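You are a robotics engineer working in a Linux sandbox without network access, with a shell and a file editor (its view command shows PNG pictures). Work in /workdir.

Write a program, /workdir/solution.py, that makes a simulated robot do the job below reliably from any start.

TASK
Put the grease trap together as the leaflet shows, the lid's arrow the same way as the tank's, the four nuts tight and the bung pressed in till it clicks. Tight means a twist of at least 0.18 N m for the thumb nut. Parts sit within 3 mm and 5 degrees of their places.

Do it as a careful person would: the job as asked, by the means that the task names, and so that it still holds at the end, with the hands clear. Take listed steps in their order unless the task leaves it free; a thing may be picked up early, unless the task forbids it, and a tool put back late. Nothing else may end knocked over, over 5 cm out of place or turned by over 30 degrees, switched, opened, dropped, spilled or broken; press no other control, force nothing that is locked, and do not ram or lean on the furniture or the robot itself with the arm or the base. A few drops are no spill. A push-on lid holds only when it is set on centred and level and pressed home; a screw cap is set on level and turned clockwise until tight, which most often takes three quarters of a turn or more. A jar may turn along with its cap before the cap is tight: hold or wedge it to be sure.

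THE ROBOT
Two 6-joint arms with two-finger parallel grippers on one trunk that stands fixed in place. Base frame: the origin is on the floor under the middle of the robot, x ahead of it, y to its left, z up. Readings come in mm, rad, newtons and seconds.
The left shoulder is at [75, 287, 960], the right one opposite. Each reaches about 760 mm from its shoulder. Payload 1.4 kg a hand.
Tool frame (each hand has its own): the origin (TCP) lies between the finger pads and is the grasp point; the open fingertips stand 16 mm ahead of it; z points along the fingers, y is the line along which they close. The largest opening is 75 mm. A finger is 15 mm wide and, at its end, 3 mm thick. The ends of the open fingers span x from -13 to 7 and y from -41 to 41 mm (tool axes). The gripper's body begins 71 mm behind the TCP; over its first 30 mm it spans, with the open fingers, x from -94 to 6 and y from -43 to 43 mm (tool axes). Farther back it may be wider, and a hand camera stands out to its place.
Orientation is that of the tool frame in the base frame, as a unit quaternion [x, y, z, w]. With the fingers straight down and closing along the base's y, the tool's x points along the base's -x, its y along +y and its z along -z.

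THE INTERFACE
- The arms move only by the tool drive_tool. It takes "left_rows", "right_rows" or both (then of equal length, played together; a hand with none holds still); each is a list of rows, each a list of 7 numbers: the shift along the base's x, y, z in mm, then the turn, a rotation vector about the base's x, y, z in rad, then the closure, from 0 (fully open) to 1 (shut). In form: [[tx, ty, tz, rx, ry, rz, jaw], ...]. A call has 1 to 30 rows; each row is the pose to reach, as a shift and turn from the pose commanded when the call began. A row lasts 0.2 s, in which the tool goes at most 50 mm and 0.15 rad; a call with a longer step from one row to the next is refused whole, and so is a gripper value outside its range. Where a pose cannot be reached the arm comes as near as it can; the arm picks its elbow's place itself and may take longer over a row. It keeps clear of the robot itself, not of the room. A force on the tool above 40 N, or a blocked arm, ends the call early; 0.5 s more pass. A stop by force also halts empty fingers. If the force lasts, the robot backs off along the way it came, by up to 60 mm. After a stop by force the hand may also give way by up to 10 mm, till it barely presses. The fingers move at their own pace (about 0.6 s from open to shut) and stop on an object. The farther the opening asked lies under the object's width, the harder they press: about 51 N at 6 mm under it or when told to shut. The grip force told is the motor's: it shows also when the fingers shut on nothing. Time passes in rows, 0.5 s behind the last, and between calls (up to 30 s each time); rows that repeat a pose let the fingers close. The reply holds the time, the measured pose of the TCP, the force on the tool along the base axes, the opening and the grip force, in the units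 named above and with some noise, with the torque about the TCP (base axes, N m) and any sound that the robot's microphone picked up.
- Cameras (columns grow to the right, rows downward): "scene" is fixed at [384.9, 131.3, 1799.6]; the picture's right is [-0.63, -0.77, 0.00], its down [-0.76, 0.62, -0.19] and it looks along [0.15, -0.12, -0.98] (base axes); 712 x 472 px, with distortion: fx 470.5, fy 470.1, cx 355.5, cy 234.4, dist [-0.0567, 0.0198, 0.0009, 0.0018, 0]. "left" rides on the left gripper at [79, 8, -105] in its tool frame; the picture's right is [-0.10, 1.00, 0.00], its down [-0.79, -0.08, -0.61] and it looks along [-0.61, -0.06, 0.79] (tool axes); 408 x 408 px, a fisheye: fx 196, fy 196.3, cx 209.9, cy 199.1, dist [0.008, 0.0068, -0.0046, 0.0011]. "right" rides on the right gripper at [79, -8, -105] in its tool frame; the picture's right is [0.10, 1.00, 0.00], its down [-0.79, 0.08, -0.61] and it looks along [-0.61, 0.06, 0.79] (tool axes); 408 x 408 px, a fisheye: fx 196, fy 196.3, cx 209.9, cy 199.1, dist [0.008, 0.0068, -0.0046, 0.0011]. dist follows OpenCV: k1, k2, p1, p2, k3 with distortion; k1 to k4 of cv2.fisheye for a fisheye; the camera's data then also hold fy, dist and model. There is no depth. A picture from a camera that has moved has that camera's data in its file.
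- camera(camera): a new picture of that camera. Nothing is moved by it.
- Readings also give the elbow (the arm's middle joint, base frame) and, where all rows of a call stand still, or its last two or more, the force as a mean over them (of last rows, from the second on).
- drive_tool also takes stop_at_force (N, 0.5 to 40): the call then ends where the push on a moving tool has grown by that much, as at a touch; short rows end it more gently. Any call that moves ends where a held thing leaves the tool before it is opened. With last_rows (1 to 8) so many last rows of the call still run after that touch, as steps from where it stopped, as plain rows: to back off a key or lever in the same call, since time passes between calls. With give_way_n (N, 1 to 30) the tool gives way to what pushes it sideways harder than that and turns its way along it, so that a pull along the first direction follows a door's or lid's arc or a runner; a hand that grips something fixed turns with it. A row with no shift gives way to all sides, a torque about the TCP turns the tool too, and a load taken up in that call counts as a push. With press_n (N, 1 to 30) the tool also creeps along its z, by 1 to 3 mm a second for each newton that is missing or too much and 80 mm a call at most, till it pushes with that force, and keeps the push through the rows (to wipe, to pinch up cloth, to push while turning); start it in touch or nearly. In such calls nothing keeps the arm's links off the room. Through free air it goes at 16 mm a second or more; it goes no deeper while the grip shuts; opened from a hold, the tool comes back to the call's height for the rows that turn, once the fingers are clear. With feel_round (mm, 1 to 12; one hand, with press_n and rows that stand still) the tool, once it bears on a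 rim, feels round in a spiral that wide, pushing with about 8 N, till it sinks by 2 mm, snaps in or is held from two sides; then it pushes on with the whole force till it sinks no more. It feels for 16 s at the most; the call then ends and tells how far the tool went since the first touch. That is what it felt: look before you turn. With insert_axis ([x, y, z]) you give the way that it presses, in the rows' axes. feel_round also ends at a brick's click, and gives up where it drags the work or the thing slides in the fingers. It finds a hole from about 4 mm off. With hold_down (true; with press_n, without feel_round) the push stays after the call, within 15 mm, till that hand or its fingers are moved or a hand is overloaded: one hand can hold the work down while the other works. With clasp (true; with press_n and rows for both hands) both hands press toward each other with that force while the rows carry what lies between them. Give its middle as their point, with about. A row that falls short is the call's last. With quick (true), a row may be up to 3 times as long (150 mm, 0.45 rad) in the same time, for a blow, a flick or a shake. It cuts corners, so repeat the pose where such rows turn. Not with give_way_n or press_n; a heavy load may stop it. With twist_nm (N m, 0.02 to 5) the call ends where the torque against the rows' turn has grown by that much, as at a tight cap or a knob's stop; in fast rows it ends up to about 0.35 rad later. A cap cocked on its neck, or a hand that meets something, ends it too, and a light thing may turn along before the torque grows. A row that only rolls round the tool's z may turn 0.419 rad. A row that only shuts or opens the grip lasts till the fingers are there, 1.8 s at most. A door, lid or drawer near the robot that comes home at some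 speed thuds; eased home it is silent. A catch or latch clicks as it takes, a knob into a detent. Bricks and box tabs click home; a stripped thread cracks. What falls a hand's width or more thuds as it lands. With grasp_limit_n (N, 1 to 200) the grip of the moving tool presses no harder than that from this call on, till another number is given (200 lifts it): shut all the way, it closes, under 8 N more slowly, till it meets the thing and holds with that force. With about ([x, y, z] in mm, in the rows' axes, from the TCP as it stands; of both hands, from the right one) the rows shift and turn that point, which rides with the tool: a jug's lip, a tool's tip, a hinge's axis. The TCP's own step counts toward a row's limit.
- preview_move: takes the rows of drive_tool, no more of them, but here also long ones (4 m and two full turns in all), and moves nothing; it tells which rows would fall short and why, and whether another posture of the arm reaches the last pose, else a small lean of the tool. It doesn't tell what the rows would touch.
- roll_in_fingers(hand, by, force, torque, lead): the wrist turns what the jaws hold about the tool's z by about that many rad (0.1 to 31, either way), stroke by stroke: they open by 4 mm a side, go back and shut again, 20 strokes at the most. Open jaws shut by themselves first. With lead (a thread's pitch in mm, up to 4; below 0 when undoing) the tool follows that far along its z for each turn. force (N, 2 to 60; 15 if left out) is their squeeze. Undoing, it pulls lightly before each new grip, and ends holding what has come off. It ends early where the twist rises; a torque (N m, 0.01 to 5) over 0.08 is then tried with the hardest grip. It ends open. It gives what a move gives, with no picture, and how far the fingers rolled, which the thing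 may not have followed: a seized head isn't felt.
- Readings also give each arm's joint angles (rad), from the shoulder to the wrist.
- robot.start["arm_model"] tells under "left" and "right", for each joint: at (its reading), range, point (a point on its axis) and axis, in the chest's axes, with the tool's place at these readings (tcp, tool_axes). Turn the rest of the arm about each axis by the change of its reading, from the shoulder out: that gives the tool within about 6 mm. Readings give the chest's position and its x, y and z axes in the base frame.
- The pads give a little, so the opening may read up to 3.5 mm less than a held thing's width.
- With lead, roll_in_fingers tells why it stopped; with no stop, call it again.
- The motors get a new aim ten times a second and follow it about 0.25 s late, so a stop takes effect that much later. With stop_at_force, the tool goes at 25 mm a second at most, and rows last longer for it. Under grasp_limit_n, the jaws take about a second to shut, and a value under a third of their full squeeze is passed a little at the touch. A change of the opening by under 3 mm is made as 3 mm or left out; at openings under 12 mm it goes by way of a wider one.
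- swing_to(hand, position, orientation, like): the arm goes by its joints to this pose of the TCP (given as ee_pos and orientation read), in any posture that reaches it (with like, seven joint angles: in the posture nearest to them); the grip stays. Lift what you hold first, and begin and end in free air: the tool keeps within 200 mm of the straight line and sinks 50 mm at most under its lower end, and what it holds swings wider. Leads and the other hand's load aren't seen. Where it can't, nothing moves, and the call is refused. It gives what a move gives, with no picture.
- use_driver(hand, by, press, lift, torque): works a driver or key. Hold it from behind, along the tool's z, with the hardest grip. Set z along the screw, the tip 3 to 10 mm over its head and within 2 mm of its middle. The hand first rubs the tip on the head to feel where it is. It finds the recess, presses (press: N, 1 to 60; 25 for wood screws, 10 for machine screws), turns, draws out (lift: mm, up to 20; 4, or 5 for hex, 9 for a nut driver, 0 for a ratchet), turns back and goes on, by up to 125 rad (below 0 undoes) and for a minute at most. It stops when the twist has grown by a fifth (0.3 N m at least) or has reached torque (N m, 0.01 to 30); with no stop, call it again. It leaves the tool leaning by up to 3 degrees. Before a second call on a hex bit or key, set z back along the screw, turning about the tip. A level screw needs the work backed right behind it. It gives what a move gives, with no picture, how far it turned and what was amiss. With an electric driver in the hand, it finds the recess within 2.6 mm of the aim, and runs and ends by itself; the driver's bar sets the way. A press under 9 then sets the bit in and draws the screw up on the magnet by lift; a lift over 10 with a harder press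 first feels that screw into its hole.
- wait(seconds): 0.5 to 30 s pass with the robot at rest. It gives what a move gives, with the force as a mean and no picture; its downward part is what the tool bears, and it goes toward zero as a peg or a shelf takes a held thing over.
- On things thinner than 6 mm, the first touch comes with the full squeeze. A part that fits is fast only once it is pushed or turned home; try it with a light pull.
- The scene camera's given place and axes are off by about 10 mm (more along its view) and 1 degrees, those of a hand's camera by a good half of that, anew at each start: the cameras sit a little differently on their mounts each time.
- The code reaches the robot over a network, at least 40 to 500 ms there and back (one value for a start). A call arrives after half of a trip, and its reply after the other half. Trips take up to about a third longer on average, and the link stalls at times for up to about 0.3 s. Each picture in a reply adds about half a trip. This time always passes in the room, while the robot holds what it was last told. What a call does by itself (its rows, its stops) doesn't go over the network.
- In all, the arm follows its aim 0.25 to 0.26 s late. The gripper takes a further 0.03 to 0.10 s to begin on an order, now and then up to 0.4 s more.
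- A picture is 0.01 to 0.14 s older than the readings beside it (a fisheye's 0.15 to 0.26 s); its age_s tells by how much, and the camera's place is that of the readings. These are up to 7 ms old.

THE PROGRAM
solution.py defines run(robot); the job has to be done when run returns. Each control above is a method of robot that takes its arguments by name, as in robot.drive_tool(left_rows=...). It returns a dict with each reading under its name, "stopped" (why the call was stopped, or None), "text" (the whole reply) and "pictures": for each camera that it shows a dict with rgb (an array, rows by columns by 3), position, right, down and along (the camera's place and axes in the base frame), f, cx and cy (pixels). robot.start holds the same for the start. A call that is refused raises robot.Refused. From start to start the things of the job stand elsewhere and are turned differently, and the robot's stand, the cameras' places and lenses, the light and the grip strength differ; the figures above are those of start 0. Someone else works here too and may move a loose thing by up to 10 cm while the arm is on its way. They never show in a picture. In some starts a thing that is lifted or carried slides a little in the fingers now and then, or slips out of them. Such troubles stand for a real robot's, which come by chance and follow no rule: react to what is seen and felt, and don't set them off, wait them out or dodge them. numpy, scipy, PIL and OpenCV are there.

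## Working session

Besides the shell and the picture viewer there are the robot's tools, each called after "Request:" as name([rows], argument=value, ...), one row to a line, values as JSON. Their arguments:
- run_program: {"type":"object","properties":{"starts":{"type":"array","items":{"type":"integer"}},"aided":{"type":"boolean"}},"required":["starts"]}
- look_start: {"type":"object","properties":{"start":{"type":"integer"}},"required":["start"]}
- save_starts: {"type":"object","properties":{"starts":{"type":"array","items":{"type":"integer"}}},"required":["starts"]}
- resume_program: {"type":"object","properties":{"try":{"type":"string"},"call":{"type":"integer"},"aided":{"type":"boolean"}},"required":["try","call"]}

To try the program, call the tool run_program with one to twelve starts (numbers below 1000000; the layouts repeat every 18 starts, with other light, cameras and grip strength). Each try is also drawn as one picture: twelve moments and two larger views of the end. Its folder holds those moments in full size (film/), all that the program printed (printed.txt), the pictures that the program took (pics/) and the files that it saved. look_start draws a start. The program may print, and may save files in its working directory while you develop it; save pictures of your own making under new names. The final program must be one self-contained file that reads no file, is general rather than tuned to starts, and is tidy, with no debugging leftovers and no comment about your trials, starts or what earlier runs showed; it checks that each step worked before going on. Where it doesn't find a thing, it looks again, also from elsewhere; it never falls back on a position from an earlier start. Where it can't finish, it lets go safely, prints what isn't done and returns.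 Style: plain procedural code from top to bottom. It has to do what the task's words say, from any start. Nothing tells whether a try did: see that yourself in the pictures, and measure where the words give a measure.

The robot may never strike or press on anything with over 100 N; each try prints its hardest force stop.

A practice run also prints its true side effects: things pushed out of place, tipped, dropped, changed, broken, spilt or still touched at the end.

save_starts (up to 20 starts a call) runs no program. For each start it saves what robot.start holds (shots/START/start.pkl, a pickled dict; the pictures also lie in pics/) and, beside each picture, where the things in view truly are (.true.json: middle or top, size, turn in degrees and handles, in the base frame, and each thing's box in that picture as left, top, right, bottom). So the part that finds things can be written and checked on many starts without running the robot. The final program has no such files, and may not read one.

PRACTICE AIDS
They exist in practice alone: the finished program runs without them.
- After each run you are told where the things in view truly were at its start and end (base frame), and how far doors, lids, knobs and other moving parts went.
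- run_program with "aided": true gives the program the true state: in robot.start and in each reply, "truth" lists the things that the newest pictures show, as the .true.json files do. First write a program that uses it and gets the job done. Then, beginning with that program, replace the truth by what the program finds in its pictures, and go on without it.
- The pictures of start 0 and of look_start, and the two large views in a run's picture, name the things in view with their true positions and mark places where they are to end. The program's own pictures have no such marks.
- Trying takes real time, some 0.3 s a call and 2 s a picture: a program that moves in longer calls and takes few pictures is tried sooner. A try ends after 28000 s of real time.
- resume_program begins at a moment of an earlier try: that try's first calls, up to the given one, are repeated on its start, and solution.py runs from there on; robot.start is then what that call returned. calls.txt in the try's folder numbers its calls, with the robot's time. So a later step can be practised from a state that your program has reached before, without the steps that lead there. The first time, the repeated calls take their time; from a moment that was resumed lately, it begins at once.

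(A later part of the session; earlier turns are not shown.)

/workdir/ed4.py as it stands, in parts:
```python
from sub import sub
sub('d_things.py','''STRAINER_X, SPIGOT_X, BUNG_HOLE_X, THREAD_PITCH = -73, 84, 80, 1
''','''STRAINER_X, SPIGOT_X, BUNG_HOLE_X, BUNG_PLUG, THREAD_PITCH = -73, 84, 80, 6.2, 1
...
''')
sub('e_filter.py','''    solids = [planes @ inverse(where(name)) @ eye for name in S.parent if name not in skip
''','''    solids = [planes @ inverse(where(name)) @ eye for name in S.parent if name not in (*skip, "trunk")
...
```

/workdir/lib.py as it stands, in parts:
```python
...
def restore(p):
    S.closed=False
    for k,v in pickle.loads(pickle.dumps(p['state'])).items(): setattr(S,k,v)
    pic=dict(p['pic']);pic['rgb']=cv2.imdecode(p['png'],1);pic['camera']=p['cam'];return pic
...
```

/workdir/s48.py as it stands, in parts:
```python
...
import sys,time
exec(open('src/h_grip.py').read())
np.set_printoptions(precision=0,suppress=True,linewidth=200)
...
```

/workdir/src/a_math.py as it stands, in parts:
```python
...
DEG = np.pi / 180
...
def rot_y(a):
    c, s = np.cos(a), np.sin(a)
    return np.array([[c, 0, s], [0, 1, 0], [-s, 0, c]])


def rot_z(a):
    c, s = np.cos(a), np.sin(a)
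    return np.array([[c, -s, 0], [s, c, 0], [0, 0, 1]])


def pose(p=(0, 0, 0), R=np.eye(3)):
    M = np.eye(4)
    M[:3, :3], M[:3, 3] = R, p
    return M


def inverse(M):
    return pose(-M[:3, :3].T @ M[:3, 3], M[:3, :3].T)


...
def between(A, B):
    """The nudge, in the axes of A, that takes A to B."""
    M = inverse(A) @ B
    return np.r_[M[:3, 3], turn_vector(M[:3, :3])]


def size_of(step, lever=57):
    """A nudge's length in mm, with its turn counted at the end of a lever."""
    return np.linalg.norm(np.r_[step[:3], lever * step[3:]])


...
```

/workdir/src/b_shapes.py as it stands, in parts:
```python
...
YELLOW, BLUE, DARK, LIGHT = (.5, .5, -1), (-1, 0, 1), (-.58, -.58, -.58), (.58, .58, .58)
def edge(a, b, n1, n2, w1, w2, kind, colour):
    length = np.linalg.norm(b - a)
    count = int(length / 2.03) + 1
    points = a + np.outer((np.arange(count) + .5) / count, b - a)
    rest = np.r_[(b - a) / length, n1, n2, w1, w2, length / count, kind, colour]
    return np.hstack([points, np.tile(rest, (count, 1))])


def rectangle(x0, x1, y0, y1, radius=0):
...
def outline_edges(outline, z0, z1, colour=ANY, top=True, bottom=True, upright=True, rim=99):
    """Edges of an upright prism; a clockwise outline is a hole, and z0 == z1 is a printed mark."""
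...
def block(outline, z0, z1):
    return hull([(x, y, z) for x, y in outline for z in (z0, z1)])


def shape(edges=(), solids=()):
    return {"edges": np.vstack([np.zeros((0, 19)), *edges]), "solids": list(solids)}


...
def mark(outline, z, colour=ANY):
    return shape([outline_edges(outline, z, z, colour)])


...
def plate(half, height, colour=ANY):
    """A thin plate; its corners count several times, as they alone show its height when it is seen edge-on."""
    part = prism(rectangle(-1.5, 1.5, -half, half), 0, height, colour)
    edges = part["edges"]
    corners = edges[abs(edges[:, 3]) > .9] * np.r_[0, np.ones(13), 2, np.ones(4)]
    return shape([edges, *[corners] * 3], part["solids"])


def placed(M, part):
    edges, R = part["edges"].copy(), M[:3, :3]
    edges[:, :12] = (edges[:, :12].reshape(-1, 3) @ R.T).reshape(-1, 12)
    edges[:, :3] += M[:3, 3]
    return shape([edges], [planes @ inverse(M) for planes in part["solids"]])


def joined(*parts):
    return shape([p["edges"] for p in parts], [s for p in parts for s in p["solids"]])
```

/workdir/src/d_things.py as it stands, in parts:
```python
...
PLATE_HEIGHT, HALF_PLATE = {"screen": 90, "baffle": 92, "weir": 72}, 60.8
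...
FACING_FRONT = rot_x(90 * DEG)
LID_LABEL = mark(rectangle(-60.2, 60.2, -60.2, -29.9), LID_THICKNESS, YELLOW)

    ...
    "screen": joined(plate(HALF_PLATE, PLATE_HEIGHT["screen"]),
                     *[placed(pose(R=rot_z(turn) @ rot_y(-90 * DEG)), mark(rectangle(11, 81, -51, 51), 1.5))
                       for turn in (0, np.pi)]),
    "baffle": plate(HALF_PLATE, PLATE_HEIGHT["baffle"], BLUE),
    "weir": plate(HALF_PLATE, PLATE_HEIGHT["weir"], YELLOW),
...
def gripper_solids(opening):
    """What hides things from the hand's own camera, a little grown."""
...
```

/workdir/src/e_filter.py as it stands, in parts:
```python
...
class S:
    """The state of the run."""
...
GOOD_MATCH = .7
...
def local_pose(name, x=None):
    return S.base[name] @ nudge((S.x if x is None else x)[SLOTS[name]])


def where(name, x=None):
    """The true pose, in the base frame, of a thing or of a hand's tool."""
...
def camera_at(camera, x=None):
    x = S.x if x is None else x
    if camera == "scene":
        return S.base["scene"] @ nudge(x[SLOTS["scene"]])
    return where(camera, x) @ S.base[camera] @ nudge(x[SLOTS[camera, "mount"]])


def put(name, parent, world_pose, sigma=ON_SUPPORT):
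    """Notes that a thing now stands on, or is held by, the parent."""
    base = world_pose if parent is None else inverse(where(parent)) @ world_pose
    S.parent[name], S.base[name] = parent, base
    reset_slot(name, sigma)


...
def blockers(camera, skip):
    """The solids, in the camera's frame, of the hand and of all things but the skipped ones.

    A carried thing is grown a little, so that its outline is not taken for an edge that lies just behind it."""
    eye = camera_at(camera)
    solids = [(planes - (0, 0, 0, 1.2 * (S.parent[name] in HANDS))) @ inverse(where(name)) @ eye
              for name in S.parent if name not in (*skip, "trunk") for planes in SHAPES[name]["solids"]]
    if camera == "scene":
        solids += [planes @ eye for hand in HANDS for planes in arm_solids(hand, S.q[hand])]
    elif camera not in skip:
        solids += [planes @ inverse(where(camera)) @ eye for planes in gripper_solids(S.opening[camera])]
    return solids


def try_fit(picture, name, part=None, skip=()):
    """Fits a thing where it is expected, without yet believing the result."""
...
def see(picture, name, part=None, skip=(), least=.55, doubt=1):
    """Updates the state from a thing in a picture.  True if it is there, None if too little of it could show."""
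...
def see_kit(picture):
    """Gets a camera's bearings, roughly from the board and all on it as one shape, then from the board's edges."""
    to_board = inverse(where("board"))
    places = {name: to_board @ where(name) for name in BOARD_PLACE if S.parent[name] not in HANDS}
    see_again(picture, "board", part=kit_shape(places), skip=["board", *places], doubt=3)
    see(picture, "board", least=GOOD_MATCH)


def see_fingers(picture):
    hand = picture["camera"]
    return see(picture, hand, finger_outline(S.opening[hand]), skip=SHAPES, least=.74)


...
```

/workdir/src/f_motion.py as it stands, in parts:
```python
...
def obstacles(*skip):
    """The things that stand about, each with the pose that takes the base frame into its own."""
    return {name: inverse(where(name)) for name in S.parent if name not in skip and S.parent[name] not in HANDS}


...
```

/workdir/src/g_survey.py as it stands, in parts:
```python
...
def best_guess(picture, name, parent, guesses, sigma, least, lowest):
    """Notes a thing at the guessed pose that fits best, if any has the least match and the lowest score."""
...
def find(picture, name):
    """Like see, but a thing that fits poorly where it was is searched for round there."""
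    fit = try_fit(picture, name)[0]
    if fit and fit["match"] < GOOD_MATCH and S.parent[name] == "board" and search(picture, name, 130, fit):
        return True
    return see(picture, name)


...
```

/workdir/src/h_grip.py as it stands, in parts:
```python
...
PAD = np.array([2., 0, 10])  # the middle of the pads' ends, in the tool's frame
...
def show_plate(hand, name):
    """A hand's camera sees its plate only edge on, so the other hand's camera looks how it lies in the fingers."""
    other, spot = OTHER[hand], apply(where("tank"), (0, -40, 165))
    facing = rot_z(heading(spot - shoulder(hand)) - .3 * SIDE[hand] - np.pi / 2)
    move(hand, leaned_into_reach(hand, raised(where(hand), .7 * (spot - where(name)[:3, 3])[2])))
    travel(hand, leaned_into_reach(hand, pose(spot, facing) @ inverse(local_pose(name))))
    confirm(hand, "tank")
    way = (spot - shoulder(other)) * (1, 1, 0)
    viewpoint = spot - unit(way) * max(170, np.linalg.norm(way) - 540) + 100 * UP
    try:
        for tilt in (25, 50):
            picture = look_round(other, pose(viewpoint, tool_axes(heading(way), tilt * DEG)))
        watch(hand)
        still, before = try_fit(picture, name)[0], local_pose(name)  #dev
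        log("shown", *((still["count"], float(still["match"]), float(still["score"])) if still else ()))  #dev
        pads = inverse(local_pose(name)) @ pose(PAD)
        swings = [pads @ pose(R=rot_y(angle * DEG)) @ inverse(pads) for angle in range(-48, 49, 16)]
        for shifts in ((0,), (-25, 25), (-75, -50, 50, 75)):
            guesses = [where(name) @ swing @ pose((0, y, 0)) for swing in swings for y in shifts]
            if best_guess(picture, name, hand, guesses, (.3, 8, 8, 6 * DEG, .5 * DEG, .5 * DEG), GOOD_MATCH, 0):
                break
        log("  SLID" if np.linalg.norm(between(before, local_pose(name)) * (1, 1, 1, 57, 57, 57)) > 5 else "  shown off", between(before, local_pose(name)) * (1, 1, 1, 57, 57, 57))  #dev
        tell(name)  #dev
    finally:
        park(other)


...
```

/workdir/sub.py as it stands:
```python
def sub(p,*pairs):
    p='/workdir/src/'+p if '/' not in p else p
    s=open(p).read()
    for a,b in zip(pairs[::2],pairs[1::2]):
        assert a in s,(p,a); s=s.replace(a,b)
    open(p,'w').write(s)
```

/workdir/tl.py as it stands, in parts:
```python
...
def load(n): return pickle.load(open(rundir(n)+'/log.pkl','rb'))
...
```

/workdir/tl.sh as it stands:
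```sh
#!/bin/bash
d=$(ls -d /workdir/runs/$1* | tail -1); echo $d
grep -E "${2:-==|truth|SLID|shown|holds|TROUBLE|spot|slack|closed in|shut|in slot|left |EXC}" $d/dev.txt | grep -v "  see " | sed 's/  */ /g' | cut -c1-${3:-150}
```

```bash
cd /workdir && export OMP_NUM_THREADS=1 OPENBLAS_NUM_THREADS=1 && cat > s73.py <<'E'
from lib import *
import os,sys,lib
lib.log=lambda *a:None
o=pickle.load(open('s70.pkl','rb'))
for d,name,ps in o:
    if d[-3:]=='206': continue
    p=ps[1];pic=restore(p);hand=S.parent[name]
    see_kit(pic)
    for nm in obstacles("trunk"): see(pic,nm,least=.62)
    see_fingers(pic); find(pic,'tank')
    still=try_fit(pic,name)[0]
    pads = inverse(local_pose(name)) @ pose(PAD)
    swings = [pads @ pose(R=rot_y(angle * DEG)) @ inverse(pads) for angle in range(-48, 49, 16)]
    known=(S.parent[name], S.base[name], S.x.copy(), S.cov.copy());W=where(name);res=[]
    for g in [W@sw@pose((0,y,z)) for sw in swings for y,z in ((0,0),)]+[W@pose((0,y,z)) for y in (-10,0,10) for z in (-10,0,10)]:
        put(name,hand,g,(.3, 8, 8, 6 * DEG, .5 * DEG, .5 * DEG))
        f=try_fit(pic,name)[0]
        if f: res.append((f['score'],f['match'],between(W,camera_at(pic['camera'])@f['pose'])*(1,1,1,57,57,57)))
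        S.parent[name], S.base[name], S.x, S.cov = known[0], known[1], known[2].copy(), known[3].copy()
    near=[r for r in res if np.linalg.norm(r[2])<5];far=[r for r in res if np.linalg.norm(r[2])>=5]
    fm=lambda r:'%.0f/%.2f %s'%(r[0],r[1],r[2][1:4].round(1))
    print(d[-3:],name,'still %d %.0f/%.2f'%(still['count'],still['score'],still['match']),'near',fm(max(near,key=lambda r:r[0])) if near else '-','far',fm(max(far,key=lambda r:r[0])) if far else '-')
E
python3 s73.py > o0.txt; cat > ed5.py <<'E'
from sub import sub
sub('b_shapes.py','''def placed(M, part):''','''def notched(part, half, height, colour):
    """A plate with a notch in its lower edge."""
    _, width, top = part["edges"][:, :3].max(0)
    notch = outline_edges(rectangle(0, height, -half, half)[::-1], -1.5, 1.5, colour, upright=False)
    edges = joined(part, placed(pose(R=rot_y(-90 * DEG)), shape([notch])))["edges"]
    return shape([edges[(abs(edges[:, 1]) > half - .1) | (edges[:, 2] > .1)]],
                 [block(rectangle(-1.5, 1.5, y0, y1), z, top)
                  for y0, y1, z in ((-width, -half, 0), (-width, width, height), (half, width, 0))])


def placed(M, part):''')
sub('d_things.py','''                     *[placed(pose(R=rot_z(turn) @ rot_y(-90 * DEG)), mark(rectangle(11, 81, -51, 51), 1.5))
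                       for turn in (0, np.pi)]),
    "baffle": plate(HALF_PLATE, PLATE_HEIGHT["baffle"], BLUE),''','''                     *[placed(pose(R=rot_z(turn) @ rot_y(-90 * DEG)), SIEVE) for turn in (0, np.pi)]),
    "baffle": notched(plate(HALF_PLATE, PLATE_HEIGHT["baffle"], BLUE), 45, 28, BLUE),''',
'''LID_LABEL = ''','''SIEVE = mark(rectangle(11.2, 78.8, -49.4, 49.4), 1.5, DARK)
LID_LABEL = ''')
sub('e_filter.py','''    elif camera not in skip:
        solids += [planes @ inverse(where(camera)) @ eye for planes in gripper_solids(S.opening[camera])]
''','''    else:
        solids += [planes @ inverse(where(hand)) @ eye
                   for hand in HANDS if hand not in skip for planes in gripper_solids(S.opening[hand])]
''','of the hand and of all things','of the hands and of all things')
E
python3 ed5.py;  python3 s73.py > o1.txt; paste -d'\n' o0.txt o1.txt
```

```text
195 screen still 149 29/0.77 near 30/0.76 [-0.4 -2.  -0.3] far 24/0.72 [11.2 -2.  -0.4]
195 screen still 134 42/0.84 near 43/0.85 [-0.5 -1.2  0.1] far 19/0.70 [15.2 -0.9  0.4]
195 baffle still 84 18/0.66 near 19/0.66 [-0.3  0.5  0.1] far -15/0.20 [39.9 -1.7 29.8]
195 baffle still 88 35/0.89 near 36/0.89 [-0.3  0.5 -0.1] far -13/0.21 [42.2  7.4 35.4]
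195 weir still 77 23/0.82 near 25/0.82 [0.  1.8 0.1] far -10/0.28 [-12.    7.7 -27.9]
195 weir still 70 25/0.89 near 27/0.89 [0.1 1.8 0.1] far -7/0.32 [-12.    7.5 -27.7]
196 screen still 130 23/0.75 near 23/0.75 [-0.8 -1.2 -0.4] far 26/0.76 [-0.6 10.5  0. ]
196 screen still 116 33/0.82 near 34/0.83 [-1.7 -0.3 -0.7] far 18/0.72 [12.5 10.   0.7]
196 baffle still 73 17/0.69 near 18/0.68 [-1.6  0.  -0.1] far -12/0.22 [-29.3  21.4 -35.3]
196 baffle still 76 31/0.90 near 33/0.91 [-1.7  0.3 -0.2] far -13/0.17 [-35.9   9.2 -32.6]
196 weir still 66 23/0.83 near 25/0.84 [-1.4 -1.6 -0.4] far -9/0.24 [-25.8  -6.4 -33.3]
196 weir still 59 24/0.90 near 26/0.90 [-1.6 -1.5 -0.7] far -6/0.28 [-25.6  -6.6 -33. ]
197 screen still 156 32/0.78 near 33/0.78 [ 0.1 -1.8 -0.1] far 24/0.70 [ -0.1 -12.5  -0.2]
197 screen still 140 49/0.87 near 50/0.87 [-0.3 -1.3 -0.1] far 26/0.77 [13.3 -1.5 -0.2]
197 baffle still 88 20/0.69 near 21/0.69 [-1.9  0.4 -0.3] far -13/0.27 [-41.3  -4.5 -29. ]
197 baffle still 91 34/0.89 near 35/0.88 [-1.9  0.8 -0.4] far -11/0.24 [-33.2  15.  -32.4]
197 weir still 79 28/0.86 near 28/0.85 [-0.9  0.5 -0.4] far -10/0.28 [25.   3.3 28.4]
197 weir still 72 28/0.89 near 29/0.89 [-1.   0.6 -0.4] far -9/0.29 [-25.4  10.  -31.6]
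198 screen still 162 38/0.78 near 39/0.78 [-2.3 -0.1 -0.7] far 28/0.73 [ 8.  -0.1 -0.9]
198 screen still 148 50/0.86 near 50/0.86 [-1.5  0.2 -0.6] far 25/0.75 [11.2 -0.  -0.5]
198 baffle still 91 20/0.67 near 21/0.67 [-0.6  0.5  0. ] far -14/0.22 [29.3  8.  29.3]
198 baffle still 95 36/0.87 near 37/0.87 [-0.2  0.6  0.3] far -14/0.22 [29.   9.4 30.8]
198 weir still 82 31/0.84 near 32/0.84 [-1.7  0.2 -0.5] far -12/0.23 [19.7 13.7 29.2]
198 weir still 74 32/0.91 near 33/0.91 [-1.7  0.3 -0.6] far -9/0.27 [19.3 16.2 30.7]
199 screen still 142 33/0.80 near 32/0.78 [ 0.3 -0.   0.1] far 25/0.73 [-12.3   0.    0.4]
199 screen still 127 46/0.88 near 45/0.88 [0.  0.5 0.2] far 28/0.82 [ 0.2 13.   0.7]
199 baffle still 80 21/0.73 near 22/0.74 [-0.9  0.3 -0.1] far -12/0.26 [48.8  0.7 30.3]
199 baffle still 83 35/0.90 near 35/0.90 [-0.8  0.6 -0.2] far -13/0.20 [46.4 13.7 47.3]
199 weir still 72 26/0.85 near 28/0.86 [-1.9  0.7 -0.2] far -10/0.34 [-23.1 -16.  -25.6]
199 weir still 66 27/0.91 near 29/0.91 [-1.9  0.7 -0.2] far -5/0.35 [-28.7  -3.3 -36.4]
200 screen still 144 29/0.76 near 29/0.75 [ 0.9 -1.1 -0.2] far 26/0.75 [12.1 -1.1 -0.2]
200 screen still 131 44/0.85 near 44/0.85 [ 0.3 -0.5 -0.2] far 25/0.77 [ 0.6 11.4  0.4]
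200 baffle still 82 20/0.70 near 20/0.69 [ 0.4 -0.1  0.2] far -11/0.29 [-78.6  21.6 -50. ]
200 baffle still 86 36/0.89 near 36/0.89 [0.5 0.2 0.2] far -11/0.21 [-58.   25.9 -48.3]
200 weir still 74 24/0.83 near 27/0.83 [-2.2  1.5 -0.6] far -9/0.29 [-25.8  -1.1 -26.3]
200 weir still 66 25/0.90 near 29/0.91 [-2.3  1.5 -0.7] far -6/0.33 [-25.2  -1.4 -26. ]
201 screen still 140 28/0.78 near 29/0.77 [-0.8 -2.3 -0.2] far 23/0.71 [10.  14.2 -0. ]
201 screen still 128 36/0.83 near 38/0.82 [-1.2 -1.7 -0. ] far 22/0.75 [-12.4  -1.5  -0.6]
201 baffle still 79 19/0.69 near 19/0.69 [-1.  -0.1 -0.3] far -13/0.25 [21.5 18.4 37.3]
201 baffle still 82 33/0.89 near 34/0.89 [-0.4  0.2  0. ] far -11/0.25 [-34.1  17.5 -33.8]
201 weir still 72 25/0.83 near 26/0.84 [-0.4  1.3  0.1] far -7/0.41 [-18.8 -10.9 -16.2]
201 weir still 66 26/0.89 near 28/0.90 [-0.4  1.3  0.1] far -8/0.26 [-24.5  -4.3 -31. ]
202 screen still 150 26/0.78 near 29/0.77 [ 2.2 -1.  -0.4] far 21/0.69 [  3.8 -12.5   1.5]
202 screen still 134 41/0.85 near 42/0.85 [ 2.  -0.3 -0.1] far 16/0.68 [  2.2 -14.9   0.2]
202 baffle still 85 16/0.68 near 18/0.69 [-1.5 -0.6 -0.2] far -13/0.25 [46.2 -1.9 34.9]
202 baffle still 89 32/0.88 near 33/0.88 [-1.9  0.  -0.5] far -11/0.25 [47.7 21.3 55.6]
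202 weir still 77 22/0.80 near 23/0.80 [-1.4  0.5 -0.6] far -9/0.32 [-13.9   7.2 -24.9]
202 weir still 70 24/0.87 near 25/0.86 [-1.4  0.6 -0.6] far -7/0.34 [-13.8   9.4 -28.4]
203 screen still 155 29/0.75 near 30/0.76 [ 1.  -0.6  0.1] far 21/0.67 [ 1.  11.   0.2]
203 screen still 139 32/0.79 near 34/0.80 [ 1.9  0.3 -0.3] far 11/0.62 [-20.6   0.3   0.2]
203 baffle still 87 21/0.68 near 22/0.68 [-1.2 -1.  -0.6] far -15/0.22 [-40.5  -8.3 -30.6]
203 baffle still 90 36/0.88 near 36/0.88 [-1.1 -0.8 -0.6] far -15/0.14 [-49.5  25.8 -43.8]
203 weir still 77 24/0.85 near 31/0.86 [-0.1 -3.4 -0.1] far -12/0.23 [22.3  7.1 31.7]
203 weir still 70 25/0.90 near 31/0.91 [-0.1 -3.3 -0.1] far -10/0.22 [28.9 13.6 35. ]
204 screen still 161 46/0.82 near 46/0.82 [1.7 0.  0.2] far 30/0.74 [13.6 -0.  -0. ]
204 screen still 145 53/0.88 near 55/0.88 [2.4 0.5 0.2] far 26/0.71 [-13.6   0.4   0.3]
204 baffle still 90 20/0.70 near 25/0.70 [3.  1.5 0.5] far -13/0.23 [46.5 -2.3 31.3]
204 baffle still 94 37/0.91 near 42/0.91 [3.2 1.4 0.6] far -15/0.21 [36.9 -0.1 24.6]
204 weir still 82 32/0.86 near 34/0.86 [-1.8  0.2 -0.2] far -13/0.27 [-30.8 -14.7 -33.3]
204 weir still 75 33/0.91 near 34/0.91 [-1.8  0.3 -0.3] far -11/0.20 [28.1  7.6 37.4]
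205 screen still 132 26/0.76 near 27/0.76 [ 1.1 -0.1 -0.3] far 22/0.73 [ 0.3 30.  -0.5]
205 screen still 119 37/0.85 near 38/0.85 [ 0.7  0.7 -0.3] far 17/0.77 [14.2  0.7  0. ]
205 baffle still 77 18/0.69 near 19/0.69 [-0.2  0.8  0.4] far -13/0.19 [35.2 14.7 33.2]
205 baffle still 80 33/0.90 near 35/0.90 [-0.1  1.   0.5] far -13/0.21 [-32.1   3.4 -28.8]
205 weir still 70 27/0.85 near 29/0.86 [-1.8  0.6 -0.2] far -7/0.49 [-12.1  -7.3 -13. ]
205 weir still 64 27/0.91 near 29/0.91 [-1.8  0.7 -0.2] far -6/0.32 [-22.6   5.1 -25.6]
```

```bash
cd /workdir && export OMP_NUM_THREADS=1 OPENBLAS_NUM_THREADS=1 && cat > ed5.py <<'E'
from sub import sub
sub('h_grip.py','''        still, before = try_fit(picture, name)[0], local_pose(name)  #dev
''','''        still = try_fit(picture, name)[0]  #dev
''','''        pads = inverse(local_pose(name)) @ pose(PAD)
        swings = [pads @ pose(R=rot_y(angle * DEG)) @ inverse(pads) for angle in range(-48, 49, 16)]
        for shifts in ((0,), (-25, 25), (-75, -50, 50, 75)):
            guesses = [where(name) @ swing @ pose((0, y, 0)) for swing in swings for y in shifts]
            if best_guess(picture, name, hand, guesses, (.3, 8, 8, 6 * DEG, .5 * DEG, .5 * DEG), GOOD_MATCH, 0):
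                break
''','''        before, sigma = local_pose(name), (.3, 8, 8, 6 * DEG, .5 * DEG, .5 * DEG)
        swings = [pose(PAD, rot_y(angle * DEG)) @ pose(-PAD) for angle in range(-48, 49, 16)]
        for shifts in ((0,), range(-75, 76, 25)):
            guesses = [where(hand) @ swing @ before @ pose((0, y, 0)) for swing in swings for y in shifts]
            found = best_guess(picture, name, hand, guesses, sigma, GOOD_MATCH, 0)
            if found and size_of(between(before, local_pose(name))) < 5:
                break
''')
E
python3 ed5.py; grep -n "def size_of" -A4 src/a_math.py; ./tl.sh 074_start202 "rake|truth nut|TROUBLE|plan nut|closed in|== " 200 | sed -n '/nut 1/,$p' | head -70
```

```text
66:def size_of(step, lever=57):
67-    """A nudge's length in mm, with its turn counted at the end of a lever."""
68-    return np.linalg.norm(np.r_[step[:3], lever * step[3:]])
69-
70-
[279] plan nut 1 11.25 left lean 0.0 [0. 0. 8.8] 0.00 take reach/room 67 2.90 short 0 leave reach/room [37, 22] 7.80
[279] plan nut 2 11.35 left lean 0.0 [0. 0. 8.8] 0.00 take reach/room 119 2.80 short 0 leave reach/room [37, 22] 7.80
[279] plan nut 3 12.36 left lean 0.0 [0. 0. 8.8] 0.00 take reach/room 164 3.00 short 0 leave reach/room [37, 22] 7.80
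[279] plan nut 4 12.51 left lean 0.0 [0. 0. 8.8] 0.00 take reach/room 157 3.00 short 0 leave reach/room [37, 22] 7.80
[279] plan nut 4 12.51 left lean 0.0 [0. 0. 8.8] 0.00 take reach/room 157 3.00 short 0 leave reach/room [37, 22] 7.80
[284] truth nut 4 [ 54.9 -146.1 0. ] yaw 0.00 tilt 0 | belief [ 55.4 -146.5 -0.1] yaw 0.0 tilt 0.2
[290] closed in [ 0.7 -0.5 -0.2 -0.1 -0.5 0.1]
[290] == round nut 4 t=482 real=541
[294] truth nut 4 [ 56.3 -147.5 39. ] yaw 0.00 tilt 0 | belief [ 56.5 -146.8 39.1] yaw -75.5 tilt 0.5
[294] == took nut 4 t=487 real=546
[297] truth nut 4 [-111.6 73. 155. ] yaw 76.00 tilt 0 | belief [-112.2 72.9 155.9] yaw 0.6 tilt 0.3
[299] truth nut 4 [-108.1 72.4 134. ] yaw 75.00 tilt 0 | belief [-108.2 72.8 135.4] yaw -0.0 tilt 0.0
[304] truth nut 4 [-108.8 74.5 135. ] yaw 76.00 tilt 1 | belief [-109. 73.9 136.4] yaw 0.5 tilt 0.3
[307] truth nut 4 [-107.4 74.5 135. ] yaw 76.00 tilt 1 | belief [-107.6 73.7 136.2] yaw 0.3 tilt 0.3
[309] truth nut 4 [-108.1 73.8 125. ] yaw 75.00 tilt 0 | belief [-108.1 74.2 126.1] yaw -0.0 tilt 0.3
[312] truth nut 4 [-108.1 73.8 125. ] yaw 75.00 tilt 0 | belief [-108.2 73.8 126.1] yaw -0.0 tilt 0.3
[312] == nut placed 0 t=512 real=568
[318] truth nut 4 [-108.1 73.8 125. ] yaw 75.00 tilt 0 | belief [-108.1 74. 125.7] yaw -0.0 tilt 0.5
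[322] truth nut 4 [-108.1 73.8 125. ] yaw -65.00 tilt 0 | belief [-108.1 74.1 125.3] yaw -0.1 tilt 0.3
[326] truth nut 4 [-108.1 73.8 124. ] yaw 154.00 tilt 0 | belief [-108.1 74.1 124.9] yaw -0.1 tilt 0.2
[330] truth nut 4 [-108.1 73.8 124. ] yaw 16.00 tilt 0 | belief [-108.1 74.1 124.5] yaw -0.1 tilt 0.1
[334] truth nut 4 [-108.1 73.8 123. ] yaw -125.00 tilt 0 | belief [-108.1 74.1 124. ] yaw -0.1 tilt 0.1
[338] truth nut 4 [-108.1 73.8 123. ] yaw 94.00 tilt 0 | belief [-108.1 74.2 123.6] yaw -0.2 tilt 0.1
[342] truth nut 4 [-108.1 73.8 123. ] yaw -46.00 tilt 0 | belief [-108.1 74.2 123.3] yaw -0.2 tilt 0.1
[346] truth nut 4 [-108.1 73.8 122. ] yaw 173.00 tilt 0 | belief [-108.2 74.2 122.8] yaw -0.2 tilt 0.1
[350] truth nut 4 [-108.1 73.8 122. ] yaw 32.00 tilt 0 | belief [-108.1 74.2 122.5] yaw -0.2 tilt 0.2
[354] truth nut 4 [-108.1 73.8 121. ] yaw -107.00 tilt 0 | belief [-108.1 74.2 122.1] yaw -0.2 tilt 0.2
[358] truth nut 4 [-108.1 73.8 121. ] yaw 112.00 tilt 0 | belief [-108.1 74.2 121.8] yaw -0.2 tilt 0.2
[362] truth nut 4 [-108.1 73.8 121. ] yaw -29.00 tilt 0 | belief [-108.1 74.2 121.4] yaw -0.2 tilt 0.2
[366] truth nut 4 [-108.1 73.8 120. ] yaw 192.00 tilt 0 | belief [-108.1 74.2 121. ] yaw -0.3 tilt 0.2
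[370] truth nut 4 [-108.1 73.8 120. ] yaw 50.00 tilt 0 | belief [-108.1 74.2 120.6] yaw -0.3 tilt 0.2
[374] truth nut 4 [-108.1 73.8 119. ] yaw -90.00 tilt 0 | belief [-108.1 74.2 120.2] yaw -0.3 tilt 0.2
[378] truth nut 4 [-108.1 73.8 119. ] yaw 195.00 tilt 0 | belief [-108.1 74.2 120. ] yaw -0.3 tilt 0.1
[383] truth nut 4 [-108.1 73.8 119. ] yaw 120.00 tilt 0 | belief [-108.1 74.2 119.9] yaw -0.3 tilt 0.2
[387] truth nut 4 [-108.8 74.5 119. ] yaw 52.00 tilt 0 | belief [-108.1 74.2 119.7] yaw -0.4 tilt 0.2
[391] truth nut 4 [-108.8 74.5 119. ] yaw 41.00 tilt 0 | belief [-108.1 74.2 119.6] yaw -0.4 tilt 0.2
[393] == done far left nut t=666 real=689
[393] == done sliding the tank's left end back t=666 real=689
[393] plan nut 1 7.70 left lean 0.0 [ 0. 0. 10.6] 25.00 take reach/room 60 3.00 short 0 leave reach/room [41, 31] 7.90
[393] plan nut 2 6.11 left lean 0.0 [ 0. 0. 11.1] 40.00 take reach/room 75 3.10 short 0 leave reach/room [107, 97] 8.10
[393] plan nut 3 9.58 left lean 0.0 [ 0. 0. 10.6] 25.00 take reach/room 83 3.10 short 0 leave reach/room [41, 31] 7.90
[393] plan nut 3 9.58 left lean 0.0 [ 0. 0. 10.6] 25.00 take reach/room 83 3.10 short 0 leave reach/room [41, 31] 7.90
[398] truth nut 3 [ -5.9 -147.2 0. ] yaw 0.00 tilt 0 | belief [ -4.2 -147.2 -0.1] yaw 0.1 tilt 0.2
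[400] closed in [ 0.3 0.5 -0.4 0.1 0.1 -0.1]
[400] == round nut 3 t=682 real=701
[404] truth nut 3 [ -8.8 -143. 40. ] yaw 0.00 tilt 1 | belief [ -6.8 -142.9 39.8] yaw -44.7 tilt 0.9
[404] == took nut 3 t=686 real=705
[407] truth nut 3 [103.4 73.9 156. ] yaw 45.00 tilt 0 | belief [105.5 74. 157.7] yaw 0.4 tilt 0.4
[409] truth nut 3 [106.3 71.2 135. ] yaw 45.00 tilt 1 | belief [107.5 72.1 136. ] yaw -0.0 tilt 0.2
[413] truth nut 3 [106.9 73.3 134. ] yaw 45.00 tilt 0 | belief [108.6 73.6 135. ] yaw -0.0 tilt 0.4
[415] truth nut 3 [107.6 74. 125. ] yaw 45.00 tilt 0 | belief [108.8 74.8 126.1] yaw -0.0 tilt 0.1
[418] truth nut 3 [107.6 74. 125. ] yaw 45.00 tilt 0 | belief [108.2 73.6 126.2] yaw -0.0 tilt 0.6
[418] == nut placed 1 t=707 real=721
[424] truth nut 3 [107.6 74. 125. ] yaw 45.00 tilt 0 | belief [108.4 73.8 125.8] yaw -0.1 tilt 0.8
[428] truth nut 3 [107.6 74. 125. ] yaw -95.00 tilt 0 | belief [108.4 74. 125.3] yaw -0.2 tilt 0.8
[432] truth nut 3 [107.6 74. 124. ] yaw 124.00 tilt 0 | belief [108.4 74.1 124.8] yaw -0.2 tilt 0.9
[435] truth nut 3 [107.6 74. 124. ] yaw -16.00 tilt 0 | belief [108.4 74.1 124.4] yaw -0.3 tilt 1.0
[438] truth nut 3 [107.6 74. 123. ] yaw 204.00 tilt 0 | belief [108.4 74.2 124. ] yaw -0.3 tilt 1.0
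[442] truth nut 3 [107.6 74. 123. ] yaw 64.00 tilt 0 | belief [108.4 74.3 123.6] yaw -0.4 tilt 1.1
[445] truth nut 3 [107.6 74. 123. ] yaw -75.00 tilt 0 | belief [108.4 74.4 122.9] yaw -0.4 tilt 1.1
[450] truth nut 3 [107.6 74. 122. ] yaw 145.00 tilt 0 | belief [108.4 74.4 122.6] yaw -0.4 tilt 1.2
[455] truth nut 3 [107.6 74. 122. ] yaw 4.00 tilt 0 | belief [108.4 74.4 122.3] yaw -0.4 tilt 1.2
[459] truth nut 3 [107.6 74. 121. ] yaw 226.00 tilt 0 | belief [108.4 74.5 121.8] yaw -0.5 tilt 1.2
[463] truth nut 3 [107.6 74. 121. ] yaw 86.00 tilt 0 | belief [108.4 74.5 121.4] yaw -0.5 tilt 1.2
[467] truth nut 3 [107.6 74. 121. ] yaw -55.00 tilt 0 | belief [108.3 74.5 121.1] yaw -0.6 tilt 1.2
[470] truth nut 3 [107.6 74. 120. ] yaw 166.00 tilt 0 | belief [108.3 74.6 120.6] yaw -0.6 tilt 1.3
[473] truth nut 3 [107.6 74. 120. ] yaw 29.00 tilt 0 | belief [108.3 74.6 120.2] yaw -0.6 tilt 1.2
[476] truth nut 3 [107.6 74. 120. ] yaw -45.00 tilt 0 | belief [108.3 74.6 120.2] yaw -0.7 tilt 1.2
[479] truth nut 3 [107.6 74. 119. ] yaw -121.00 tilt 0 | belief [108.3 74.6 120. ] yaw -0.7 tilt 1.2
[482] truth nut 3 [107.6 74. 119. ] yaw 165.00 tilt 0 | belief [108.4 74.5 119.8] yaw -0.7 tilt 1.2
```

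```bash
cd /workdir && ./tl.sh 074_start202 "rake|truth nut 1|TROUBLE|plan nut 1|closed in|== |closing" 220 | awk -F'[][]' '$2>590' | head -70; grep -a "nut" runs/074_start202/printed.txt | head
```

```text
[601] == done near right nut t=1051 real=982
[601] plan nut 1 11.22 left lean 0.0 [0. 0. 8.8] 0.00 take reach/room 67 2.90 short 0 leave reach/room [95, 75] 7.80
[603] TROUBLE near left nut the nut 1 has moved
[603] == trouble near left nut t=1058 real=986
[605] plan nut 1 10.19 left lean 0.0 [0. 0. 8.8] 0.00 take reach/room 78 2.50 short 0 leave reach/room [95, 75] 7.80
[608] TROUBLE near left nut the nut 1 has moved
[608] == trouble near left nut t=1072 real=993
[610] plan nut 1 -13.33 left lean 0.0 [0. 0. 8.8] 0.00 take reach/room 91 -3.30 short 0 leave reach/room [95, 75] 7.80
[610] rake [-187.4 -132.8 -0.7] (np.float64(-173.2), 'left', (1, 60, -5, 25, 22, 74, np.float64(-29.0))) (np.float64(-176.8), 'left', (1, 75, -5, 25, 22, 53, np.float64(-29.6)))
[623] truth nut 1 [-187.2 -133.4 0. ] yaw 3.00 tilt 0 | belief [-187.8 -133.6 -0.5] yaw 0.2 tilt 0.2
[626] truth nut 1 [-187.2 -133.4 0. ] yaw 3.00 tilt 0 | belief [-187.1 -134.3 -0.6] yaw 46.3 tilt 0.3
[626] TROUBLE near left nut the nut 1 stood too near the tank
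[626] == trouble near left nut t=1100 real=1008
[628] plan nut 1 -12.89 left lean 0.0 [0. 0. 8.8] 0.00 take reach/room 91 -3.20 short 0 leave reach/room [94, 75] 7.80
[628] rake [-187.1 -134.2 -0.6] (np.float64(-172.6), 'left', (1, 60, -5, 25, 22, 72, np.float64(-28.9))) (np.float64(-177.5), 'left', (1, 60, -5, 25, 17, 70, np.float64(-28.9)))
[641] truth nut 1 [-187.2 -133.4 0. ] yaw 3.00 tilt 0 | belief [-188. -133.6 -0.5] yaw 46.5 tilt 0.2
[644] truth nut 1 [-187.2 -133.4 0. ] yaw 3.00 tilt 0 | belief [-187.2 -134.1 -0.5] yaw 46.3 tilt 0.3
[644] TROUBLE near left nut the nut 1 stood too near the tank
[644] == trouble near left nut t=1125 real=1021
[646] plan nut 1 -12.63 left lean 0.0 [0. 0. 8.8] 0.00 take reach/room 91 -3.10 short 0 leave reach/room [94, 75] 7.80
[646] rake [-187.3 -134. -0.5] (np.float64(-172.3), 'left', (1, 60, -5, 25, 22, 72, np.float64(-28.9))) (np.float64(-177.2), 'left', (1, 60, -5, 25, 17, 70, np.float64(-28.9)))
[659] truth nut 1 [-187.2 -133.4 0. ] yaw 3.00 tilt 0 | belief [-187.9 -133.9 -0.4] yaw 46.0 tilt 0.3
[662] truth nut 1 [-187.2 -133.4 0. ] yaw 3.00 tilt 0 | belief [-187.6 -134.8 0.3] yaw 45.9 tilt 0.3
[662] TROUBLE near left nut the nut 1 stood too near the tank
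[662] == trouble near left nut t=1151 real=1035
[664] plan nut 1 -9.24 left lean 0.0 [0. 0. 8.8] 0.00 take reach/room 91 -2.30 short 0 leave reach/room [94, 75] 7.80
[664] rake [-187.7 -134.7 0.3] (np.float64(-167.3), 'left', (1, 60, -5, 25, 22, 72, np.float64(-28.1))) (np.float64(-172.3), 'left', (1, 60, -5, 25, 17, 69, np.float64(-28.0)))
[677] truth nut 1 [-187.2 -133.4 0. ] yaw 3.00 tilt 0 | belief [-188. -134. -0.] yaw 45.7 tilt 0.2
[680] truth nut 1 [-187.2 -133.4 0. ] yaw 3.00 tilt 0 | belief [-186.8 -134.4 0.3] yaw 45.9 tilt 0.3
[680] TROUBLE near left nut the nut 1 stood too near the tank
[680] == trouble near left nut t=1176 real=1047
[682] plan nut 1 -9.32 left lean 0.0 [0. 0. 8.8] 0.00 take reach/room 91 -2.30 short 0 leave reach/room [94, 75] 7.80
[690] truth nut 1 [-187.2 -133.4 0. ] yaw 3.00 tilt 0 | belief [-187.6 -133.4 -0. ] yaw 45.6 tilt 0.3
[692] closing in [-24.4 -4.7 -2.2 0.3 -1.3 0.5] F [-0.3 0.4 1.6] T [ 0. 7. -6.] open 42.00 grip 0.10 lag [ -9.2 -45.2 91.2 -24. 1.1 6. ]
[697] closing in [-19.5 -2.9 -1.8 -0.3 2. 0.6] F [-0.8 -0.9 0.2] T [ 4. -1. 5.] open 42.00 grip 0.10 lag [ -9.1 -47.7 82.7 -21. -0.9 -6.2]
[702] closing in [-19.8 -3. -2.1 -0.3 2.1 0.5] F [ 0.1 -0.6 0.2] T [ 2. 0. -5.] open 42.00 grip 0.00 lag [ -9.2 -46.5 78.8 -11.8 -0.2 4.6]
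[706] closed in [-20.5 -3.3 -3.2 -0.3 2.5 0.6]
[706] TROUBLE near left nut the fingers do not get round the nut 1
[706] == trouble near left nut t=1206 real=1063
nut 4: tightened with 0.41 N m
nut 3: tightened with 0.30 N m
nut 2: tightened with 0.46 N m
near left nut: the nut 1 has moved
near left nut: the nut 1 has moved
near left nut: the nut 1 stood too near the tank
near left nut: the nut 1 stood too near the tank
near left nut: the nut 1 stood too near the tank
near left nut: the nut 1 stood too near the tank
near left nut: the fingers do not get round the nut 1
```

```bash
cd /workdir && export OMP_NUM_THREADS=1 OPENBLAS_NUM_THREADS=1 && cat src/f_motion.py; grep -a '!!' runs/074_start202/dev.txt | tail -8 | cut -c1-280; ls runs/074_start202 runs/074_start202/film | head -40
```

```text
# ---------------------------------------------------------------- room for the hand

def solid_table(name):
    solids = SHAPES[name]["solids"]
    corners = SHAPES[name]["edges"][:, :3]
    return (np.vstack(solids), np.cumsum([0] + [len(s) for s in solids[:-1]]),
            corners.min(0) - (40, 40, 60), corners.max(0) + 60)


SOLID_TABLES = {name: solid_table(name) for name in SHAPES}
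TABLE_BELOW_BOARD = 12


def obstacles(*skip):
    """The things that stand about, each with the pose that takes the base frame into its own."""
    return {name: inverse(where(name)) for name in S.parent if name not in skip and S.parent[name] not in HANDS}


def distance(points, scene):
    """How near the points come to the things of a scene or to the table; 40 stands for far."""
    nearest = min(40, points[:, 2].min() - S.table)
    for name, to_own in scene.items():
        planes, first, low, high = SOLID_TABLES[name]
        own = apply(to_own, points)
        own = own[((own > low) & (own < high)).all(1)]
        if len(own):
            depth = np.maximum.reduceat(own @ planes[:, :3].T + planes[:, 3], first, axis=1)
            nearest = min(nearest, depth.min())
    return nearest


def fingers_at(opening):
    one = FINGER_POINTS + (0, opening / 2, 0)
    return np.vstack([one, one * (1, -1, 1)])


def hand_points(hand):
    """Points on the hand and on what it holds, in the tool's frame."""
    name = held_by(hand)
    load = [apply(local_pose(name), SHAPES[name]["edges"][::3, :3])] if name else []
    return np.vstack([fingers_at(S.opening[hand]), BODY_POINTS, *load])


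def reach_margin(hand, tool):
    """Positive if the arm reaches the pose with room to spare; roughly in mm."""
    q, stretch = true_joints(hand, tool)
    q = q - S.x[SLOTS[hand, "offset"]]
    wrist = apply(tool, (-44, 0, -166.3)) - shoulder(hand)
    return min(505 - stretch, stretch - 130, 200 * (np.minimum(q - JOINT_LOW, JOINT_HIGH - q).min() - .07),
               np.hypot(wrist[0], wrist[1]) - 130)


def leaned_into_reach(hand, tool):
    """The pose itself, or else the pose leaned about the TCP as little as the arm needs."""
    across = np.cross(unit((tool[:3, 3] - shoulder(hand)) * (1, 1, 0)), UP)
    for degrees in sorted(np.arange(-60, 61, 1.5), key=abs):
        leaned = pose(tool[:3, 3], nudge(np.r_[0, 0, 0, across * degrees * DEG])[:3, :3] @ tool[:3, :3])
        if reach_margin(hand, leaned) >= -4:
            return leaned
    raise Trouble(f"the {hand} arm does not reach {tool[:3, 3].round()}")


def raised(tool, height):
    return pose(height * UP) @ tool


# ---------------------------------------------------------------- moving

def wanted_joints(hand, tool):
    """The readings that the joints will have when the tool truly is at the pose."""
    q = true_joints(hand, tool)[0]
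    return q - joint_error(hand, q - S.x[SLOTS[hand, "offset"]], S.x, 0)


def closure(opening):
    return float(np.clip(1 - opening / FULL_OPENING, 0, 1))


def drive(hand, commands, jaws=None, **options):
    """Sends one row for each commanded set of joint angles, and more where the steps are too long."""
    jaws = [S.jaw[hand]] * len(commands) if jaws is None else jaws
    steps, last, pace = [], arm_joints(hand, S.aim[hand])[0], 3 if options.get("quick") else 1
    for q, jaw in zip(commands, jaws):
        q = np.clip(q, JOINT_LOW + (.01, .01, .3, .01, .01, .01), JOINT_HIGH - .01)
        gap = between(arm_chain(hand, last)[0], arm_chain(hand, q)[0])
        size = max(np.linalg.norm(gap[:3]) / 44, np.linalg.norm(gap[3:]) / .135, abs(q - last).max() / .25)
        count = int(size / pace) + 1
        steps += [(arm_chain(hand, last + (q - last) * k / count)[0], jaw) for k in range(1, count + 1)]
        last = q
    while steps:
        start, rows = S.aim[hand], []
        while steps and len(rows) < 30 and np.linalg.norm(between(start, steps[0][0])[3:]) < 2.8:
            aim, jaw = steps.pop(0)
            shift, turn = aim[:3, 3] - start[:3, 3], turn_vector(aim[:3, :3] @ start[:3, :3].T)
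            rows.append([float(v) for v in (*shift, *turn, jaw)])
        try:
            reply = S.robot.drive_tool(**{hand + "_rows": rows}, **options)
        except S.robot.Refused as refusal:
            raise Trouble(f"a move was refused: {refusal}")
        S.aim[hand], S.jaw[hand] = aim, jaw
        take_reply(reply)
        if reply["stopped"]:
            S.aim[hand] = arm_chain(hand, S.q[hand])[0]
            raise Trouble(f"the {hand} arm was stopped: {reply['stopped']}")


def lead(hand, q):
    """How far the command must lie beyond the joints q to bear the load."""
    return -load_torque(hand, q) / STIFFNESS


def line(start, end, step):
    """Poses from start (left out) to end, with steps of at most `step` mm at the fingers or the wrist."""
    shift, turn = end[:3, 3] - start[:3, 3], turn_vector(end[:3, :3] @ start[:3, :3].T)
    count = int(max(np.linalg.norm(shift), 300 * np.linalg.norm(turn)) / step) + 1
    return [pose(start[:3, 3] + shift * f, nudge(np.r_[0, 0, 0, turn * f])[:3, :3] @ start[:3, :3])
            for f in np.arange(1, count + 1) / count]


def commands_along(hand, poses, start=None):
    """Joint commands that lead each joint by its friction in the way that it is going."""
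    q = S.q[hand] if start is None else start
    drag = np.clip(trailing(hand) / FRICTION, -1, 1) * (start is None)
    commands = []
    for tool in poses:
        q, before = wanted_joints(hand, tool), q
        drag = np.clip(drag + (q - before) / .003, -1, 1)
        commands.append(q + lead(hand, q) + (.9 * FRICTION - S.x[SLOTS[hand, "backlash"]]) * drag)
    return commands


def move(hand, tool, step=20, opening=None):
    """Goes straight to a pose, easing in at the end."""
    if opening is not None:
        S.jaw[hand] = closure(opening)
    poses = line(where(hand), tool, step)
    if len(poses) > 1:
        poses[-1:] = line(poses[-2], tool, step * .55)
    drive(hand, commands_along(hand, poses))


def miss(hand, tool, point=(0, 0, 0)):
    """How far a point of the tool is from where the pose would have it: level, in height, in angle."""
    now = where(hand)
    gap = apply(tool, point) - apply(now, point)
    return np.hypot(gap[0], gap[1]), abs(gap[2]), np.linalg.norm(between(now, tool)[3:])


def correction(J, gap):
    """The error to be expected, and the joints' turns, if a gap is closed with the joints whose columns J holds."""
    thrift = np.diag(1 / np.array([.02, .012, .012, .03, .03, .03]) ** 2)
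    need = np.linalg.solve(J.T @ J + thrift, J.T @ gap)
    return np.sum((J @ need - gap) ** 2) + np.sum((J * JERK) ** 2) + need @ thrift @ need, need


def settle(hand, tool, level=1., height=2., angle=.02, point=(0, 0, 0), tries=4):
    """Corrects the joints, against their friction, till a point of the tool is near enough to its aim."""
    for _ in range(tries):
        if (np.array(miss(hand, tool, point)) <= (level, height, angle)).all():
            return True
        q, now = S.q[hand], where(hand)
        trust = 1 / np.array([level, level, height, angle, angle, angle])
        gap = np.r_[apply(tool, point) - apply(now, point), turn_vector(tool[:3, :3] @ now[:3, :3].T)] * trust
        J = arm_jacobian(hand, q, apply(now, point)) * trust[:, None]
        need = min((correction(J * used, gap) for used in JOINT_SETS), key=lambda option: option[0])[1]
        way = np.sign(need)
        lag, slack = trailing(hand), S.x[SLOTS[hand, "backlash"]] * (np.tanh(S.lag[hand] / .003) - way)
        drag = np.where(abs(need) > .001, way * np.clip(way * lag, .8 * FRICTION, 2.5 * FRICTION) + slack, .8 * lag)
        drive(hand, [q + need + lead(hand, q) + drag])
    return bool((np.array(miss(hand, tool, point)) <= (level, height, angle)).all())


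def arc(hand, start, end, step):
    """Poses from start to end that swing round the arm's base."""
    centre = shoulder(hand) * (1, 1, 0)
    a, b = (heading(M[:3, 3] - centre) for M in (start, end))
    flat = [pose(R=rot_z(-angle)) @ pose(-centre) @ M for angle, M in ((a, start), (b, end))]
    rolls = [SIDE[hand] * arm_joints(hand, M)[0][5] for M in (start, end)]
    flat = [M @ pose(R=rot_z(roll)) for M, roll in zip(flat, rolls)]
    span = max(np.linalg.norm(end[:3, 3] - start[:3, 3]), 300 * np.linalg.norm(between(start, end)[3:]),
               300 * abs(rolls[1] - rolls[0]))
    count, turn = int(span / step) + 1, between(*flat)[3:]
    return [pose(centre, rot_z(a + f * (b - a)))
            @ pose(flat[0][:3, 3] * (1 - f) + flat[1][:3, 3] * f, flat[0][:3, :3])
            @ nudge(np.r_[0, 0, 0, turn * f]) @ pose(R=rot_z(-rolls[0] * (1 - f) - rolls[1] * f))
            for f in np.arange(1, count + 1) / count]


def way_through(poses, step):
    return [M for a, b in zip(poses, poses[1:]) if np.linalg.norm(between(a, b)) > 1 for M in line(a, b, step)]


def out_from_under(hand, tool, points):
    """The pose shifted outward as far as it takes for the hand's points to rise past the robot's trunk."""
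    away = unit((tool[:3, 3] - shoulder(hand)) * (1, 1, 0))
    column = np.vstack([apply(raised(tool, height), points) for height in range(0, 121, 40)])
    shift = next((s for s in range(0, 100, 5) if distance(column + s * away, {"trunk": np.eye(4)}) > 8), 0)
    return pose(shift * away) @ tool


def travel(hand, tool, opening=None, step=30):
    """Goes to a pose by the lowest way, up, across and down, that leaves room around hand and load."""
    start, scene, points = where(hand), obstacles(), hand_points(hand)
    if opening is not None:
        points = np.vstack([points, fingers_at(opening)])
    first, last = (out_from_under(hand, M, points) for M in (start, tool))
    for rise in range(0, 261, 20):
        top = min(start[2, 3], tool[2, 3]) + rise
        a, b = (raised(M, max(top - M[2, 3], 0)) for M in (first, last))
        across = [leaned_into_reach(hand, M) for M in arc(hand, a, b, step)]
        room = [distance(apply(M, points), scene) for M in across]
        ends = [distance(apply(M, points), scene) - 3 for M in (first, last)]
        gone = [np.array([size_of(between(end, M), 150) for M in across]) for end in (a, b)]
        if (room >= np.minimum(28, np.minimum(ends[0] + .4 * gone[0], ends[1] + .4 * gone[1]))).all():
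            break
    else:
        raise Trouble(f"no free way for the {hand} hand")
    up, down = way_through([start, first, a], step * .7), way_through([b, last, tool], step * .7)
    poses = [leaned_into_reach(hand, M) for M in up] + across + [leaned_into_reach(hand, M) for M in down]
    if len(poses) > 1:
        poses[-1:] = line(poses[-2], poses[-1], step * .4)
    jaws = [S.jaw[hand] if opening is None or k < len(up) else closure(opening) for k in range(len(poses))]
    drive(hand, commands_along(hand, poses), jaws)


def set_jaws(hand, opening, force=None):
    """Opens or shuts the fingers where the hand stands."""
    options = {} if force is None else {"grasp_limit_n": force}
    drive(hand, [arm_joints(hand, S.aim[hand])[0]] * 2, [closure(opening)] * 2, **options)

[611] !! left hand out of reach, approached as far as the arm can: row 17 (row 17: the arm would meet the robot's body; short by 4.0 mm and 0.0 rad)
runs/074_start202:
calls.txt
ck_0.pkl
ck_102.pkl
ck_119.pkl
ck_121.pkl
ck_153.pkl
ck_167.pkl
ck_171.pkl
ck_19.pkl
ck_190.pkl
ck_199.pkl
ck_201.pkl
ck_211.pkl
ck_218.pkl
ck_22.pkl
ck_222.pkl
ck_241.pkl
ck_252.pkl
ck_256.pkl
ck_279.pkl
ck_290.pkl
ck_294.pkl
ck_312.pkl
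ck_393.pkl
ck_400.pkl
ck_404.pkl
ck_418.pkl
ck_495.pkl
ck_505.pkl
ck_509.pkl
ck_522.pkl
ck_53.pkl
ck_601.pkl
ck_603.pkl
ck_608.pkl
ck_626.pkl
ck_64.pkl
ck_644.pkl
ck_66.pkl
```

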